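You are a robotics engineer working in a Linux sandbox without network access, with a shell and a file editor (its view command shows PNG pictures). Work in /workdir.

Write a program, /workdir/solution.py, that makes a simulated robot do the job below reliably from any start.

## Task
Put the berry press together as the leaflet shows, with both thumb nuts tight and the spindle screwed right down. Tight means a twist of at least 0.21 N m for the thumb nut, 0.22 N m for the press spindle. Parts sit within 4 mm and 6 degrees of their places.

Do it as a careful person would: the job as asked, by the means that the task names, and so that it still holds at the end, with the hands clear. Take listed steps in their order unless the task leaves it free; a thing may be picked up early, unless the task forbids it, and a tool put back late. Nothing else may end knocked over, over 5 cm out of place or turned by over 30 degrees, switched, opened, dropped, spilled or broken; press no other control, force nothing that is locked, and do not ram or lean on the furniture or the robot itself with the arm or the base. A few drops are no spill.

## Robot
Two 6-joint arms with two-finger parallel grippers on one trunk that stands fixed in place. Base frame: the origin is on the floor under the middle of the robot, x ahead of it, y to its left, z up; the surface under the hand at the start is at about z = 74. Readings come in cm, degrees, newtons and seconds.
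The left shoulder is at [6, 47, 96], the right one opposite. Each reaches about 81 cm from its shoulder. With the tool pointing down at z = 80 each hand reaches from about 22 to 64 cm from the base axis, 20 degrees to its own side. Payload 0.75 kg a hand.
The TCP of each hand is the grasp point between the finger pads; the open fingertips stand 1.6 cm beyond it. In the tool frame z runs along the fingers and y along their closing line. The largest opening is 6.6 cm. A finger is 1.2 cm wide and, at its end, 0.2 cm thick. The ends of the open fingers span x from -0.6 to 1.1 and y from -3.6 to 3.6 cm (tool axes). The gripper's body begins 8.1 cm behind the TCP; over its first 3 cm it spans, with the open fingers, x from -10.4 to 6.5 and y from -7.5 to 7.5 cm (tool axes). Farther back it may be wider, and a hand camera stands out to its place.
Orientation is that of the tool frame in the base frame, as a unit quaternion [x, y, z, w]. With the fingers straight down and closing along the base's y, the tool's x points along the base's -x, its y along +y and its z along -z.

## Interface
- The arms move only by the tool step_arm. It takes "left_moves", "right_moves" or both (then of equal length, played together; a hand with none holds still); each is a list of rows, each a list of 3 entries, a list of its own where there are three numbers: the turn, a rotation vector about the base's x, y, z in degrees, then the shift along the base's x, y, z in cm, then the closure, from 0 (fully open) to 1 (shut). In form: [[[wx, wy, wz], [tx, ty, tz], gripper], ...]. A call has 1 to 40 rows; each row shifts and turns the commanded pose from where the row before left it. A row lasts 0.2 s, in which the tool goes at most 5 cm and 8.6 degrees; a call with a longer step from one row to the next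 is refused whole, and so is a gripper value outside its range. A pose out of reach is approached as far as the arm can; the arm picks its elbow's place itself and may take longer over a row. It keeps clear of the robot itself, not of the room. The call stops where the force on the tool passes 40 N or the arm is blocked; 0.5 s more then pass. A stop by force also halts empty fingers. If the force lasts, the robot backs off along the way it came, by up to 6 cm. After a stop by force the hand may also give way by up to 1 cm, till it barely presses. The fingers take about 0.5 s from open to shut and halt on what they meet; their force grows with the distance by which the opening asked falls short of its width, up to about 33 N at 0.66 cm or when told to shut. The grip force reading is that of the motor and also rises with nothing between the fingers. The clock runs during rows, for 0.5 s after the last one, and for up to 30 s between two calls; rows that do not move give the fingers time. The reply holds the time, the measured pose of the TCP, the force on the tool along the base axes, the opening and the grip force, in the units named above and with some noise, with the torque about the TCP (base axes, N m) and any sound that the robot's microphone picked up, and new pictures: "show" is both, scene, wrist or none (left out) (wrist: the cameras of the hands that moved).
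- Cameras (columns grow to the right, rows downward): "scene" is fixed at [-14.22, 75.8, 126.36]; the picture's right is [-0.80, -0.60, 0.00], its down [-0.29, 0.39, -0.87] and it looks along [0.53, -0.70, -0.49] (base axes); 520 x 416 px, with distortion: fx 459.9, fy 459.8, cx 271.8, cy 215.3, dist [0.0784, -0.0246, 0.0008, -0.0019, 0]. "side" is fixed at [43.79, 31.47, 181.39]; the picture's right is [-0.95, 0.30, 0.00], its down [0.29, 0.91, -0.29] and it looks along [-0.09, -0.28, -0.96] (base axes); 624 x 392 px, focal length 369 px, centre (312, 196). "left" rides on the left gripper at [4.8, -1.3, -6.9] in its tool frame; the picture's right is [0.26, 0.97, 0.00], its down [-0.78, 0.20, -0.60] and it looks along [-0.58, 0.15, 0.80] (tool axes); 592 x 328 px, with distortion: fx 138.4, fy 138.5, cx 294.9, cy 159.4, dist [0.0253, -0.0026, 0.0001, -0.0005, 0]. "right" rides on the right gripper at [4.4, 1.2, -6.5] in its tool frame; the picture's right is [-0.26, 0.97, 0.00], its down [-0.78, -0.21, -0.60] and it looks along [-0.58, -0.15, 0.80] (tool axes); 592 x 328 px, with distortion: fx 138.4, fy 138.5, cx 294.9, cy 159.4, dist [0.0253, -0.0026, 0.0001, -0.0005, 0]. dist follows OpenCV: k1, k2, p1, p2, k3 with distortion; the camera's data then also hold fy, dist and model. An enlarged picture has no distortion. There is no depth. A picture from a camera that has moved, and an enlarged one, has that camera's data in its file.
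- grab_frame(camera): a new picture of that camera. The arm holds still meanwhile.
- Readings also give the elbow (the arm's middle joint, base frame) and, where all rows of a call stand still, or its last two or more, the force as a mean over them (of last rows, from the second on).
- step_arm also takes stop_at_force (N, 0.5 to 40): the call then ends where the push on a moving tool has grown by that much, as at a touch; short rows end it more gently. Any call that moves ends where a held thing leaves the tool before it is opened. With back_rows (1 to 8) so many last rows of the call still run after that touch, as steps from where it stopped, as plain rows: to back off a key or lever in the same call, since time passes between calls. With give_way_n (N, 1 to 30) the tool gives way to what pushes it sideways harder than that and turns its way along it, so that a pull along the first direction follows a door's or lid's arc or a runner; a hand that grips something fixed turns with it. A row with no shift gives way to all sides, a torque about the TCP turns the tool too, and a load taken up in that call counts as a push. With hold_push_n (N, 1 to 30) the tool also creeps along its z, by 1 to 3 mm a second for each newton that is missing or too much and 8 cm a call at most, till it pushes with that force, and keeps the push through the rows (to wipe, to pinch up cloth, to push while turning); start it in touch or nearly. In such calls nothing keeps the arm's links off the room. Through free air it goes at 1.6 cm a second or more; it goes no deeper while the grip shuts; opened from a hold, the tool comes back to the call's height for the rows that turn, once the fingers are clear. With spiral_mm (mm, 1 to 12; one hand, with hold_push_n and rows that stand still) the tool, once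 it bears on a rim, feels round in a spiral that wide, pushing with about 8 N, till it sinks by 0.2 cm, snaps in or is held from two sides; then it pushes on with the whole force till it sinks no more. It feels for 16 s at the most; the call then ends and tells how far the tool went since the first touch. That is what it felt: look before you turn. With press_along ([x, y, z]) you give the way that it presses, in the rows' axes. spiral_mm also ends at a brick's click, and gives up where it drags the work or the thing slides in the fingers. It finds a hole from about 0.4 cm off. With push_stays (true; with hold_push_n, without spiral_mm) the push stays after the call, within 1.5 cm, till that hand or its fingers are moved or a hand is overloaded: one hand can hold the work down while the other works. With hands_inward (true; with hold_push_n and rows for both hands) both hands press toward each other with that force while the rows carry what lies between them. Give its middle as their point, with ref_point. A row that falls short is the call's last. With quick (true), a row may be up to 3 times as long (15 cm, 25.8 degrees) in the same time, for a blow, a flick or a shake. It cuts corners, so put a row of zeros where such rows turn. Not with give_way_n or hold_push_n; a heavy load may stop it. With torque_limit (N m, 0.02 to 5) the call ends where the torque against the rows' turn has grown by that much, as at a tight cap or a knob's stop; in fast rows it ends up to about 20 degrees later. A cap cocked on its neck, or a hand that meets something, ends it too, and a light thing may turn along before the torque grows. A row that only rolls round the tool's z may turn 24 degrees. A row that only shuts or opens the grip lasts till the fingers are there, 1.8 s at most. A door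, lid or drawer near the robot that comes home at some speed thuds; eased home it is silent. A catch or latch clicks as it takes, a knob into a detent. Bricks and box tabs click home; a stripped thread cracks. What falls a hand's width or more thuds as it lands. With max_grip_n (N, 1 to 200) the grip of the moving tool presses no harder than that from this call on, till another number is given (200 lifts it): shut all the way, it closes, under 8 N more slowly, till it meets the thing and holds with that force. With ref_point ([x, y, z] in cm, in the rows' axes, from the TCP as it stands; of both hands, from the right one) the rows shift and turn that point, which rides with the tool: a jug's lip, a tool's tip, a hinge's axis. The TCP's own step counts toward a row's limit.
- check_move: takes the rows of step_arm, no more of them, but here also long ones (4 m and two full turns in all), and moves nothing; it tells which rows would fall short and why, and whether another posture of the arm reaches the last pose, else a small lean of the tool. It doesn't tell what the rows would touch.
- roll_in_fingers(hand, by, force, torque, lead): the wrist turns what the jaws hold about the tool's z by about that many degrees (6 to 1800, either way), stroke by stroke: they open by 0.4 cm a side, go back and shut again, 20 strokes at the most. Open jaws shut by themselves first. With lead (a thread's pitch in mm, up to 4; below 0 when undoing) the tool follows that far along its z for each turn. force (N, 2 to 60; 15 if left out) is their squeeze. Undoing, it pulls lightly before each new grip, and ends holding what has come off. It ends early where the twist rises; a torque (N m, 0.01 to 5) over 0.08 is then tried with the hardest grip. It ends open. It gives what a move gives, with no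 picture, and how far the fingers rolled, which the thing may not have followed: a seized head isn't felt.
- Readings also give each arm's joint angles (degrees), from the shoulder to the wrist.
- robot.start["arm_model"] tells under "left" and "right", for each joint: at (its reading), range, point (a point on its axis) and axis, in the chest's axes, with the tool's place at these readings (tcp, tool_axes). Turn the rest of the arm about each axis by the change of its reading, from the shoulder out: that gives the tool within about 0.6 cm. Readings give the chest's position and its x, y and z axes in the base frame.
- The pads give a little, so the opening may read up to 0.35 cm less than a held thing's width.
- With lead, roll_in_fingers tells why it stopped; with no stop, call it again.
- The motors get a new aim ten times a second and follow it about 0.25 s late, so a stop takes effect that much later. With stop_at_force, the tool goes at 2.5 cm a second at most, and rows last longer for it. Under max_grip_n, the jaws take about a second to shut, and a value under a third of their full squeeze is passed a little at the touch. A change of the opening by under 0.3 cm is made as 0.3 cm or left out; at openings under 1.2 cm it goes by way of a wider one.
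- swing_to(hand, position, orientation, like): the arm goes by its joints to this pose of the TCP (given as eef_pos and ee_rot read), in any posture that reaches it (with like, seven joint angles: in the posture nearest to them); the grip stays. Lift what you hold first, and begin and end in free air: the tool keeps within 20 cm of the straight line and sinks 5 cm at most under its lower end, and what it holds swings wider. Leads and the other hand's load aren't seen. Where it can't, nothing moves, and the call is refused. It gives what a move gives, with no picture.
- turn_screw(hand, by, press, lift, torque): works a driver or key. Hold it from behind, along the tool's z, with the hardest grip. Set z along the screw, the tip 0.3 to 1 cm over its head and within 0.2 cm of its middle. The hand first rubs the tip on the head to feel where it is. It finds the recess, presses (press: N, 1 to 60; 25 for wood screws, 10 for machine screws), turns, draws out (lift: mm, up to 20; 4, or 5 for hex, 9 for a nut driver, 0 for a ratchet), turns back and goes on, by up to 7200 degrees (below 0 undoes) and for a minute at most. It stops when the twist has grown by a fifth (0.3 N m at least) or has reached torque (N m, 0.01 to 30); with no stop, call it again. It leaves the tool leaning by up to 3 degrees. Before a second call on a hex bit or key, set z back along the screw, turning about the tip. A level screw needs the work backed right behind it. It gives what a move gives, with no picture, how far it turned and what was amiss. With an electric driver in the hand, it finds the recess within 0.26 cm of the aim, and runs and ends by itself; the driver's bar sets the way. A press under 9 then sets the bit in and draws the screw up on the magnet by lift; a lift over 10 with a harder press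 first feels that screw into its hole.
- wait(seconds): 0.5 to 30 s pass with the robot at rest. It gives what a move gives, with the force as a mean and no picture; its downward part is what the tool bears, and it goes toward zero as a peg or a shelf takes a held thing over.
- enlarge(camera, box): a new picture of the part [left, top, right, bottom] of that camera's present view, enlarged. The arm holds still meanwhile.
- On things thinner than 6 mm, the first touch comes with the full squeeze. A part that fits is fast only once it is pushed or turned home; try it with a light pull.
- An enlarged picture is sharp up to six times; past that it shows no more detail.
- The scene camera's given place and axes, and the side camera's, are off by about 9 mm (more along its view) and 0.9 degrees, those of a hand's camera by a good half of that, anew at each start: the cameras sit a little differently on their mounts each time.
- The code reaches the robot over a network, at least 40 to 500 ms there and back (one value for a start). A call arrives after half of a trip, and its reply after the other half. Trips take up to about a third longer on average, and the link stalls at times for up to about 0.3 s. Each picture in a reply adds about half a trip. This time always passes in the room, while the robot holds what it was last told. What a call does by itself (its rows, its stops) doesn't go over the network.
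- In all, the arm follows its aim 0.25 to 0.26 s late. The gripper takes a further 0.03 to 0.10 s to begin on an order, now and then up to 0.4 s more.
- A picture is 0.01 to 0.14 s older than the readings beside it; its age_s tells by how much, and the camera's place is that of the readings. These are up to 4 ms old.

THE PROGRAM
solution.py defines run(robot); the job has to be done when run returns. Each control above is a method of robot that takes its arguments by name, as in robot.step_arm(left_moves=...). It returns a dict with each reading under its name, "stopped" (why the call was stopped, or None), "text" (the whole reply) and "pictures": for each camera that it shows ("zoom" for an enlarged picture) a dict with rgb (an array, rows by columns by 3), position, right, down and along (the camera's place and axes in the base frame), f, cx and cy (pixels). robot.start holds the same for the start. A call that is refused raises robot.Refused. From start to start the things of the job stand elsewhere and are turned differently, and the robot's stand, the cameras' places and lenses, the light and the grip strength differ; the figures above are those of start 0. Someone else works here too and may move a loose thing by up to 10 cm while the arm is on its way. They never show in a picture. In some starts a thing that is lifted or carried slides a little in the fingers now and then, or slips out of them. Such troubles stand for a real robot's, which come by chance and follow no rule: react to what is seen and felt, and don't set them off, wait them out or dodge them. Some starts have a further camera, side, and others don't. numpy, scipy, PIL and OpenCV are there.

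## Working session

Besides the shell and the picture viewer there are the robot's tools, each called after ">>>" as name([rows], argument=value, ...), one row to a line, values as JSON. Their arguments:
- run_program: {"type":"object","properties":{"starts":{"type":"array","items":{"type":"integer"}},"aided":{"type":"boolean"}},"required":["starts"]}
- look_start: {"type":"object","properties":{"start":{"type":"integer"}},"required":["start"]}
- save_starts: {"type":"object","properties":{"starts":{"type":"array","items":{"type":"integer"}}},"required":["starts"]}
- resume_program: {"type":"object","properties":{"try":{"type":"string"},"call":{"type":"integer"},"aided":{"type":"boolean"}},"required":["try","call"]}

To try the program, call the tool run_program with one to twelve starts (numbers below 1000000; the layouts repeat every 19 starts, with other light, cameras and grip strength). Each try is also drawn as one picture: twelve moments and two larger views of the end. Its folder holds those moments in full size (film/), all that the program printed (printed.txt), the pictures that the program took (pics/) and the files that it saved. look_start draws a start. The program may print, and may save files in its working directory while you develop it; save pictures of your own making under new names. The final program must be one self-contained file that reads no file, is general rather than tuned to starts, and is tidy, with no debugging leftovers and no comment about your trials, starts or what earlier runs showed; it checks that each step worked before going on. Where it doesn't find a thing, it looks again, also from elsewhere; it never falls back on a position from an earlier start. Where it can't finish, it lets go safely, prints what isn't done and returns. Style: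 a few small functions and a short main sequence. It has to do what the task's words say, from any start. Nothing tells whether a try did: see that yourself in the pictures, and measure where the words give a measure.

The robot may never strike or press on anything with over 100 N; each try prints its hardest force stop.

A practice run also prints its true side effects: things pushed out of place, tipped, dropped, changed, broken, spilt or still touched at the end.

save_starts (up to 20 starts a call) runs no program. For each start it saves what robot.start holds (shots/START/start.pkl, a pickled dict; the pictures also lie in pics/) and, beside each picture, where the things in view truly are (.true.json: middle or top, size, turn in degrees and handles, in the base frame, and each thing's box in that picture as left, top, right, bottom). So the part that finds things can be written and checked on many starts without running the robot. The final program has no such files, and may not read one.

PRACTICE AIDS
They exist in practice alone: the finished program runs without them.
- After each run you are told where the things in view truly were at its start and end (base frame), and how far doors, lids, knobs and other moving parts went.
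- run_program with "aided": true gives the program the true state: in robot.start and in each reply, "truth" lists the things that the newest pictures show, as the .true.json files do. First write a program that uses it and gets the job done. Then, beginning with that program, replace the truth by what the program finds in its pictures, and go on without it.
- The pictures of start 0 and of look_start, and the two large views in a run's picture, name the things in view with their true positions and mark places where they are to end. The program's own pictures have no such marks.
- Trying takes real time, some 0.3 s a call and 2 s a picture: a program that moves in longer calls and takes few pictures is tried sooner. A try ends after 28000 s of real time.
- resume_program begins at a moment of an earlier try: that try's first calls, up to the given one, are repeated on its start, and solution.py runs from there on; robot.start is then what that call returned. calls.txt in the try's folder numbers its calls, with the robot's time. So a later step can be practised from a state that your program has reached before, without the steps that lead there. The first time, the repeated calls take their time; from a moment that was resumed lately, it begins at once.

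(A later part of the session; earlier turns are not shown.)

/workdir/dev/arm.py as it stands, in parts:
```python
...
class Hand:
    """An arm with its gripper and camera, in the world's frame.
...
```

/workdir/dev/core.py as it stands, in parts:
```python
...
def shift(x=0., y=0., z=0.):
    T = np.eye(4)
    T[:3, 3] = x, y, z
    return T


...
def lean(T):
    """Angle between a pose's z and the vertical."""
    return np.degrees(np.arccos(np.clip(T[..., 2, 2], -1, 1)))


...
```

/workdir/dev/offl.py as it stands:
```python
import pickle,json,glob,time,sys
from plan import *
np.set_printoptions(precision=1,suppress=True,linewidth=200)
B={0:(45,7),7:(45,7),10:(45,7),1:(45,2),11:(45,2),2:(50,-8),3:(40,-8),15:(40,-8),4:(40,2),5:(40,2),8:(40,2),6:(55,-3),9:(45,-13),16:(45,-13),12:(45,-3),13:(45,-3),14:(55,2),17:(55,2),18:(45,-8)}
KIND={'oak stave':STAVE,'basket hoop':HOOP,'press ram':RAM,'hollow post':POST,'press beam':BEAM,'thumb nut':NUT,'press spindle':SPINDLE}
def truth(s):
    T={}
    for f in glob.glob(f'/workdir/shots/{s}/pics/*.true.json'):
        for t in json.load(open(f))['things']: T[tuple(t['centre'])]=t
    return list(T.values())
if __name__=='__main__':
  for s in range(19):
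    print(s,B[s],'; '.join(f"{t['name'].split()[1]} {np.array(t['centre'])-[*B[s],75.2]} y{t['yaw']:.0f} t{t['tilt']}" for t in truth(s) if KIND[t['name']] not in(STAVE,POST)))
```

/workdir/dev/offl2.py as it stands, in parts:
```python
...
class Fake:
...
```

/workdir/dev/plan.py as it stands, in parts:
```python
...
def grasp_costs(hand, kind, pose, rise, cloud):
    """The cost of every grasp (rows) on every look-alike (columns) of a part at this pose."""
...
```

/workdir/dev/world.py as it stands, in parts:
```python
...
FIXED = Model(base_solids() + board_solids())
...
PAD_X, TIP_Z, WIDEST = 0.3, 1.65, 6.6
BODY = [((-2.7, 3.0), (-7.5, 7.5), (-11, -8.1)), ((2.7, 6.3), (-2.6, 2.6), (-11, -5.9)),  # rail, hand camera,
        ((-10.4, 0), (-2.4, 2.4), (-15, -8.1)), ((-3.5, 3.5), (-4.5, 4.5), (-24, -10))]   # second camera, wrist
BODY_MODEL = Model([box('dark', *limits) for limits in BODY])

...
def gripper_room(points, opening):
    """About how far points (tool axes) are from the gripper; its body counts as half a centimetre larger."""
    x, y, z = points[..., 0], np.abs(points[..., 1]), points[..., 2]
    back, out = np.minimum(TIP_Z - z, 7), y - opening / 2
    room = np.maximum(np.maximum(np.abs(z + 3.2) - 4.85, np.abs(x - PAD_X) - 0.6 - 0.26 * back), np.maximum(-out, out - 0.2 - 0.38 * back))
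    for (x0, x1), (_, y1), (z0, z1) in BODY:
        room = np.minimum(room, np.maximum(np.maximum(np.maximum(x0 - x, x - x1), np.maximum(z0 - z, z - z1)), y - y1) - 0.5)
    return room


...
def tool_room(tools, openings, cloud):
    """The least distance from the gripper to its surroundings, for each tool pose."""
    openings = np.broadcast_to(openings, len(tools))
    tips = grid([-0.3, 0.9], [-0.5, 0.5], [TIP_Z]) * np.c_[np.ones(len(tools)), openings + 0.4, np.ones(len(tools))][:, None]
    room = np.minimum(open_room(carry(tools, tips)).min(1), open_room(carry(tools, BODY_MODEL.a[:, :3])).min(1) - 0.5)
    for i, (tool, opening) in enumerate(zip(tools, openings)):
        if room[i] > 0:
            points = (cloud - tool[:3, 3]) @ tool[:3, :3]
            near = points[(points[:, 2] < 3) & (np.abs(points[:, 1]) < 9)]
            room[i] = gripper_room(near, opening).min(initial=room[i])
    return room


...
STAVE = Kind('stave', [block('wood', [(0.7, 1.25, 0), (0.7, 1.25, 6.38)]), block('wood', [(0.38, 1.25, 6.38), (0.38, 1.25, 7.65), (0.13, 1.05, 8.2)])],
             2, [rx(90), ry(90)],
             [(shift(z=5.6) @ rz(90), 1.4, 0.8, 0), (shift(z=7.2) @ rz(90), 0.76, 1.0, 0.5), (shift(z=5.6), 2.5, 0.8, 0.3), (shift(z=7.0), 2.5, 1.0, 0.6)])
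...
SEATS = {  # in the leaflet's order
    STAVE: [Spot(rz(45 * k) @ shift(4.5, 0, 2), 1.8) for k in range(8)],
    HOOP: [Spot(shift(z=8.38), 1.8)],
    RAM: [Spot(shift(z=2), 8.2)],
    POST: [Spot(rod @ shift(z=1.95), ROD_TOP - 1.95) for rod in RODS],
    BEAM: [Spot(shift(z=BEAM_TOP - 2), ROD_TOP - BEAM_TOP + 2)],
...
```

View /tmp/a.png

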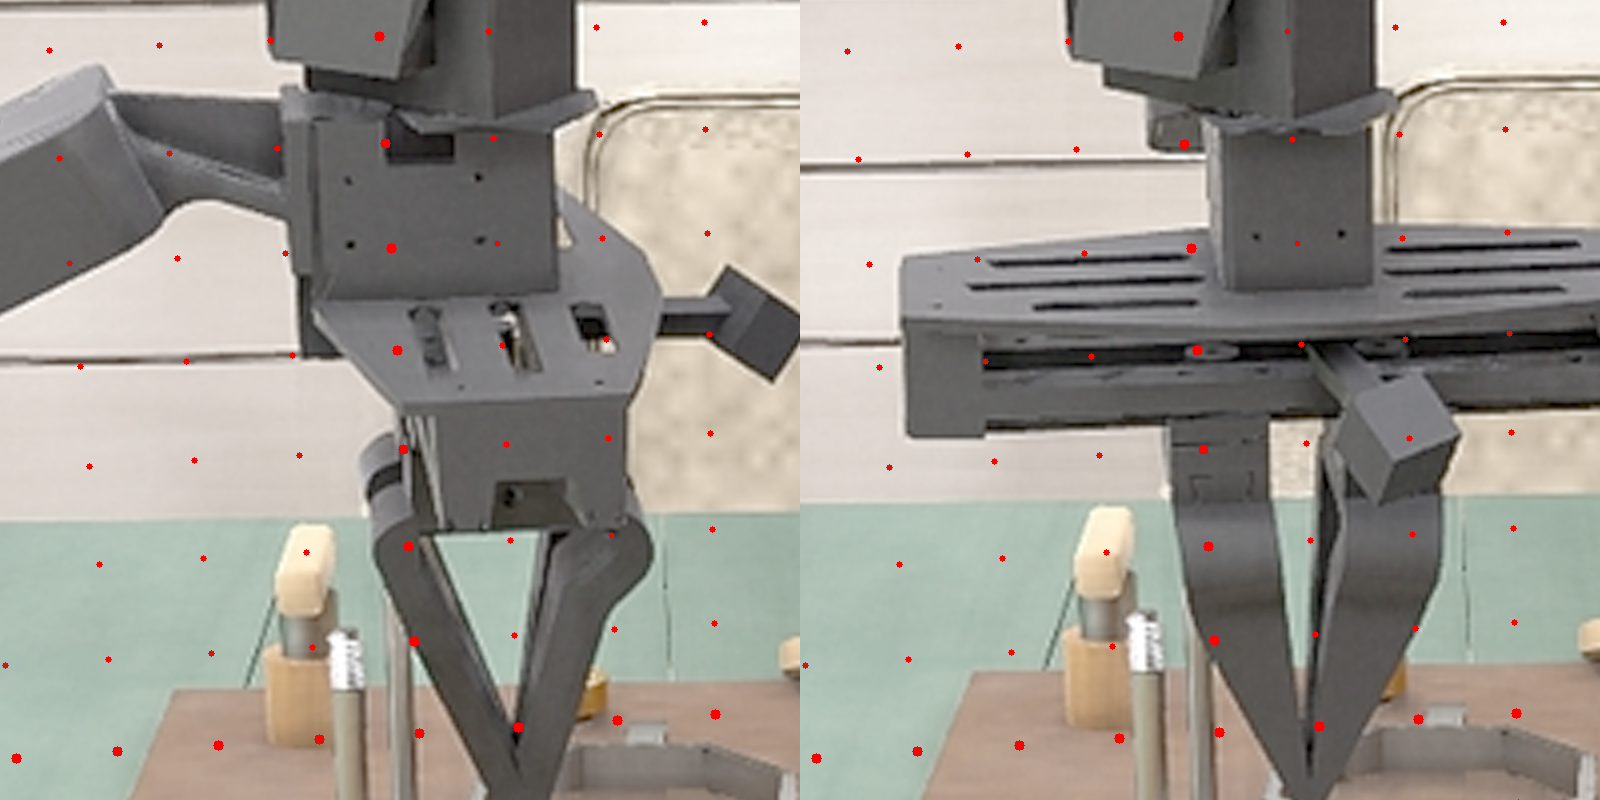

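```bash
cd /workdir/dev; python - <<'E'
s=open('world.py').read()
a=s.index('BODY = ['); b=s.index('BODY_MODEL')
s=s[:a]+"""BODY = [((-1.8, 2.3), (-7.5, 7.5), (-10.7, -8.1)), ((-2.9, 3.5), (-5, 5), (-10.7, -9.7)),  # rail and its plate,
        ((2, 6.3), (-2.6, 2.6), (-10.8, -7.8)), ((-10.4, 0), (-2.4, 2.4), (-15.5, -8.8)),  # the two cameras,
        ((-3, 3), (-3, 3), (-24, -10))]                                                    # the wrist
"""+s[b:]
s=s.replace("its body counts as half a centimetre larger","its body counts as 3 mm larger").replace("y - y1) - 0.5)","y - y1) - 0.3)").replace(".min(1) - 0.5)",".min(1) - 0.3)")
s=s.replace("back, out = np.minimum(TIP_Z - z, 7)","back, out = np.minimum(TIP_Z - z, 6.5)").replace("- 0.6 - 0.26 * back","- 0.6 - 0.2 * back - 0.02 * back ** 2")
open('world.py','w').write(s)
E
cat > offl3.py <<'E'
from offl2 import *
for s in (0,1,2,3,4,6,9,12,14,18):
    base=shift(-B[s][0],-B[s][1],-75.2); hands=[Hand(Fake(s),h,base) for h in('left','right')]; print(B[s])
    for up in(0,0.9):
      line=''
      for k,seat in enumerate(SEATS[STAVE]):
        line+=f' |{k}'
        for h in hands:
            c=grasp_costs(h,STAVE,shift(z=up)@seat.pose,1.8-up,FIXED.cloud).min(1)+STAVE.costs; g=c.argmin()
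            if np.isfinite(c[g]): line+=f" {h.side[0].upper()}{'w' if STAVE.widths[g]>2 else 't'}{180-lean(STAVE.grasps[g]):.0f}:{c[g]:.1f}"
      print(line)
E
python offl3.py
```

```text
(45, 7)
 |0 Lt15:0.9 |1 Lw15:1.3 Rw45:3.4 |2 Lw0:1.0 |3 Lt0:0.5 Rt38:1.6 |4 Lt0:0.4 Rt22:2.3 |5 Lt8:0.4 Rw22:1.4 |6 Lw15:1.0 Rt38:1.9 |7 Lw15:1.0
 |0 Lt22:0.9 |1 Lt0:1.2 Rw45:3.0 |2 Lw0:0.8 |3 Lt0:0.5 Rt38:1.6 |4 Lt0:0.4 Rt22:2.6 |5 Lt8:0.4 Rw22:1.1 |6 Lw15:1.1 Rw30:1.9 |7 Lw15:1.0
(45, 2)
 |0 Lw30:1.7 Rw45:3.0 |1 Rw38:1.9 |2 Lw8:1.1 Rw38:2.3 |3 Lt0:0.6 Rt22:1.0 |4 Lt8:0.5 Rt22:0.9 |5 Lt15:0.6 Rw15:1.2 |6 Lw30:1.5 Rw15:1.8 |7 Lw30:1.4
 |0 Lw30:1.8 Rw45:3.1 |1 Rw38:1.9 |2 Lw8:1.1 Rw38:2.4 |3 Lt7:0.7 Rt22:1.0 |4 Lt8:0.5 Rt22:0.9 |5 Lt15:0.7 Rw15:0.9 |6 Lw30:1.6 Rw15:1.4 |7 Lw30:1.4
(50, -8)
 |0 Rw30:1.6 |1 Rw22:1.2 |2 Lw45:3.2 Rw30:1.6 |3 Lw30:1.8 Rt15:0.6 |4 Rt8:0.5 |5 Lt45:2.4 Rt0:0.5 |6 Rw8:1.1 |7
 |0 Rw30:1.6 |1 Rw22:1.3 |2 Lw45:3.2 Rw30:1.6 |3 Lw30:1.6 Rt15:0.6 |4 Rt8:0.5 |5 Lt45:2.4 Rt0:0.5 |6 Rw8:1.1 |7
(40, -8)
 |0 Lw60:6.0 Rt8:0.5 |1 Rw15:0.9 |2 Lt38:1.9 Rw8:0.8 |3 Lw15:1.3 Rt0:0.4 |4 Lt22:1.0 Rt0:0.4 |5 Lt30:1.4 Rt7:0.5 |6 Lw38:3.2 Rw0:1.0 |7 Lw38:2.3 Rt7:0.4
 |0 Lw60:5.9 Rt8:0.5 |1 Rw8:0.7 |2 Lw22:1.4 Rw8:0.7 |3 Lw15:1.1 Rt0:0.4 |4 Lt22:1.0 Rt0:0.4 |5 Lt30:1.4 Rt7:0.5 |6 Lw38:3.4 Rw7:0.7 |7 Lw38:2.3 Rt7:0.5
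(40, 2)
 |0 Lt15:0.7 Rt22:1.3 |1 Lt0:1.4 Rw30:1.4 |2 Lw0:1.0 Rw30:1.5 |3 Lt7:0.5 Rt15:0.8 |4 Lt0:0.4 Rt8:0.5 |5 Lt8:0.5 Rt0:0.7 |6 Lw22:1.2 Rw8:1.0 |7 Lw22:1.1
 |0 Lt15:0.8 Rt22:1.4 |1 Lt0:1.1 Rw30:1.4 |2 Lw0:0.8 Rw30:1.5 |3 Lt7:0.5 Rt22:0.8 |4 Lt0:0.4 Rt8:0.6 |5 Lt8:0.5 Rt7:0.7 |6 Lw22:1.2 Rw8:1.0 |7 Lw22:1.1
(55, -3)
 |0 Rw52:4.0 |1 Rw38:3.0 |2 Lt45:2.7 Rt52:4.3 |3 Lw30:1.7 Rt30:1.2 |4 Lw52:3.9 Rw30:1.7 |5 Lt45:2.3 Rw22:1.4 |6 Rt38:1.8 |7
 |0 Rw52:4.0 |1 Rw45:2.9 |2 Lt45:2.8 Rt52:4.4 |3 Lw30:1.4 Rt30:1.2 |4 Lw52:3.9 Rw30:1.7 |5 Lt45:2.3 Rw22:1.1 |6 Rt38:1.8 |7
(45, -13)
 |0 Rt8:0.5 |1 Rw15:0.9 |2 Lw45:3.1 Rw8:0.8 |3 Lw38:1.9 Rt0:0.4 |4 Rt0:0.4 |5 Lt52:3.5 Rt0:0.5 |6 Rw0:1.0 |7 Rt7:0.5
 |0 Rt8:0.5 |1 Rw8:0.7 |2 Lw45:3.1 Rw8:0.8 |3 Lw38:1.9 Rt0:0.4 |4 Rt0:0.4 |5 Lt52:3.4 Rt0:0.5 |6 Rw7:0.7 |7 Rt0:0.5
(45, -3)
 |0 Lw45:3.5 Rt22:1.4 |1 Rw22:1.2 |2 Lt38:1.9 Rw30:1.6 |3 Lw15:1.2 Rt15:0.6 |4 Lt22:0.9 Rt8:0.4 |5 Lt30:1.1 Rt0:0.5 |6 Lw38:2.7 Rw8:1.0 |7 Lw38:1.9
 |0 Lw45:3.6 Rt22:1.6 |1 Rw22:1.3 |2 Lw22:1.5 Rw30:1.5 |3 Lw15:0.9 Rt15:0.6 |4 Lt22:0.8 Rt8:0.4 |5 Lt30:1.1 Rt0:0.6 |6 Lw38:2.9 Rw8:1.0 |7 Lw38:1.9
(55, 2)
 |0 Lw52:4.5 |1 |2 Lt38:1.8 |3 Lw22:1.4 Rt38:2.0 |4 Lw30:2.0 Rw45:3.3 |5 Lt30:1.4 Rw30:1.7 |6 Rt45:2.5 |7 Lw45:3.1
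 |0 Lw52:4.6 |1 |2 Lt38:1.8 |3 Lw22:1.1 Rt38:2.0 |4 Lw30:2.0 Rw45:3.3 |5 Lt30:1.4 Rw30:1.4 |6 Lt60:5.1 Rt45:2.5 |7 Lw45:2.9
(45, -8)
 |0 Rt15:0.7 |1 Rw15:0.9 |2 Lt38:2.3 Rw15:0.9 |3 Lw22:1.5 Rt8:0.4 |4 Lw52:4.1 Rt0:0.4 |5 Lt38:1.7 Rt0:0.5 |6 Rw0:1.0 |7 Lw45:3.5 Rw15:1.1
 |0 Rt15:0.7 |1 Rw15:0.9 |2 Lw30:2.0 Rw15:0.9 |3 Lw22:1.2 Rt8:0.4 |4 Lw52:4.2 Rt0:0.4 |5 Lt38:1.7 Rt0:0.5 |6 Rw7:0.7 |7 Lw45:3.3 Rt0:0.8
```

```bash
cd /workdir && ls -la . dev runs && cat build.sh
```

```text
.:
total 60
drwxr-xr-x  7 agent agent  4096 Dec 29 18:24 .
drwxr-xr-x 22 root  root   4096 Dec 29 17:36 ..
-rwxr-xr-x  1 agent agent   277 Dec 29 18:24 build.sh
drwxr-xr-x  2 agent agent  4096 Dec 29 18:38 dev
drwxr-xr-x  2 agent agent  4096 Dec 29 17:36 pics
drwxr-xr-x 13 agent agent  4096 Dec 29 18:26 runs
drwxr-xr-x 21 agent agent  4096 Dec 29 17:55 shots
-rw-r--r--  1 agent agent 20893 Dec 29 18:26 solution.py
drwxr-xr-x  3 agent agent  4096 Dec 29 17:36 start0

dev:
total 232
drwxr-xr-x 2 agent agent  4096 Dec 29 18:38 .
drwxr-xr-x 7 agent agent  4096 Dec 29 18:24 ..
-rw-r--r-- 1 agent agent 10091 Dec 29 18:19 G2.pkl
-rw-r--r-- 1 agent agent  8345 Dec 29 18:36 arm.py
-rw-r--r-- 1 agent agent  1747 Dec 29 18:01 base0.py
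-rw-r--r-- 1 agent agent  3157 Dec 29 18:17 bundle.py
-rw-r--r-- 1 agent agent 53357 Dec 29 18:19 cal.pkl
-rw-r--r-- 1 agent agent 14583 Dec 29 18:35 core.py
-rw-r--r-- 1 agent agent  1937 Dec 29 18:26 e1.py
-rw-r--r-- 1 agent agent  2955 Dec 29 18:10 geo.py
-rw-r--r-- 1 agent agent  1113 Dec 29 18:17 kin.py
-rw-r--r-- 1 agent agent  1898 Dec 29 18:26 kin2.py
-rw-r--r-- 1 agent agent   930 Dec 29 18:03 ld.py
-rw-r--r-- 1 agent agent   580 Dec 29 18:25 mock.py
-rw-r--r-- 1 agent agent   855 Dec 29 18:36 offl.py
-rw-r--r-- 1 agent agent  1766 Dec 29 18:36 offl2.py
-rw-r--r-- 1 agent agent   559 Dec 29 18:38 offl3.py
-rw-r--r-- 1 agent agent  6231 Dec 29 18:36 plan.py
-rw-r--r-- 1 agent agent  1234 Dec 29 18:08 t1.py
-rw-r--r-- 1 agent agent   844 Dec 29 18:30 t10.py
-rw-r--r-- 1 agent agent   711 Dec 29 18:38 t11.py
-rw-r--r-- 1 agent agent  2331 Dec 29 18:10 t2.py
-rw-r--r-- 1 agent agent  2417 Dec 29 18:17 t3.py
-rw-r--r-- 1 agent agent  1031 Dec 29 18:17 t4.py
-rw-r--r-- 1 agent agent  2347 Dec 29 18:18 t5.py
-rw-r--r-- 1 agent agent   783 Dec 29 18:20 t6.py
-rw-r--r-- 1 agent agent  2427 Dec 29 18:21 t7.py
-rw-r--r-- 1 agent agent   801 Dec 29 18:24 t8.py
-rw-r--r-- 1 agent agent  1896 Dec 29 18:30 t9.py
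-rw-r--r-- 1 agent agent   681 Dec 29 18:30 t9b.py
-rw-r--r-- 1 agent agent 15249 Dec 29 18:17 vis.py
-rw-r--r-- 1 agent agent  9467 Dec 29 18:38 world.py

runs:
total 52
drwxr-xr-x 13 agent agent 4096 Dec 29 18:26 .
drwxr-xr-x  7 agent agent 4096 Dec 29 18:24 ..
drwxr-xr-x  4 agent agent 4096 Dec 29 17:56 002_start3
drwxr-xr-x  4 agent agent 4096 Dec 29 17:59 003_start3
drwxr-xr-x  4 agent agent 4096 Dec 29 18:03 004_start1
drwxr-xr-x  4 agent agent 4096 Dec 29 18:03 004_start14
drwxr-xr-x  4 agent agent 4096 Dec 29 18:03 004_start8
drwxr-xr-x  4 agent agent 4096 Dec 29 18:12 005_start8
drwxr-xr-x  4 agent agent 4096 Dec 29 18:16 006_start8
drwxr-xr-x  4 agent agent 4096 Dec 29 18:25 007_start1
drwxr-xr-x  4 agent agent 4096 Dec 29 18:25 007_start8
drwxr-xr-x  4 agent agent 4096 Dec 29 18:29 008_start1
drwxr-xr-x  4 agent agent 4096 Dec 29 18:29 008_start8
#!/bin/bash
# usage: build.sh file1 file2 ... -> solution.py
( echo "import os; os.environ['OMP_NUM_THREADS']=os.environ['OPENBLAS_NUM_THREADS']='1'"; for f in "$@"; do grep -v -E '^from (vis|kin2|geo|base0|core|world|arm|plan|see|act|lab) import' dev/$f; done ) > solution.py
```

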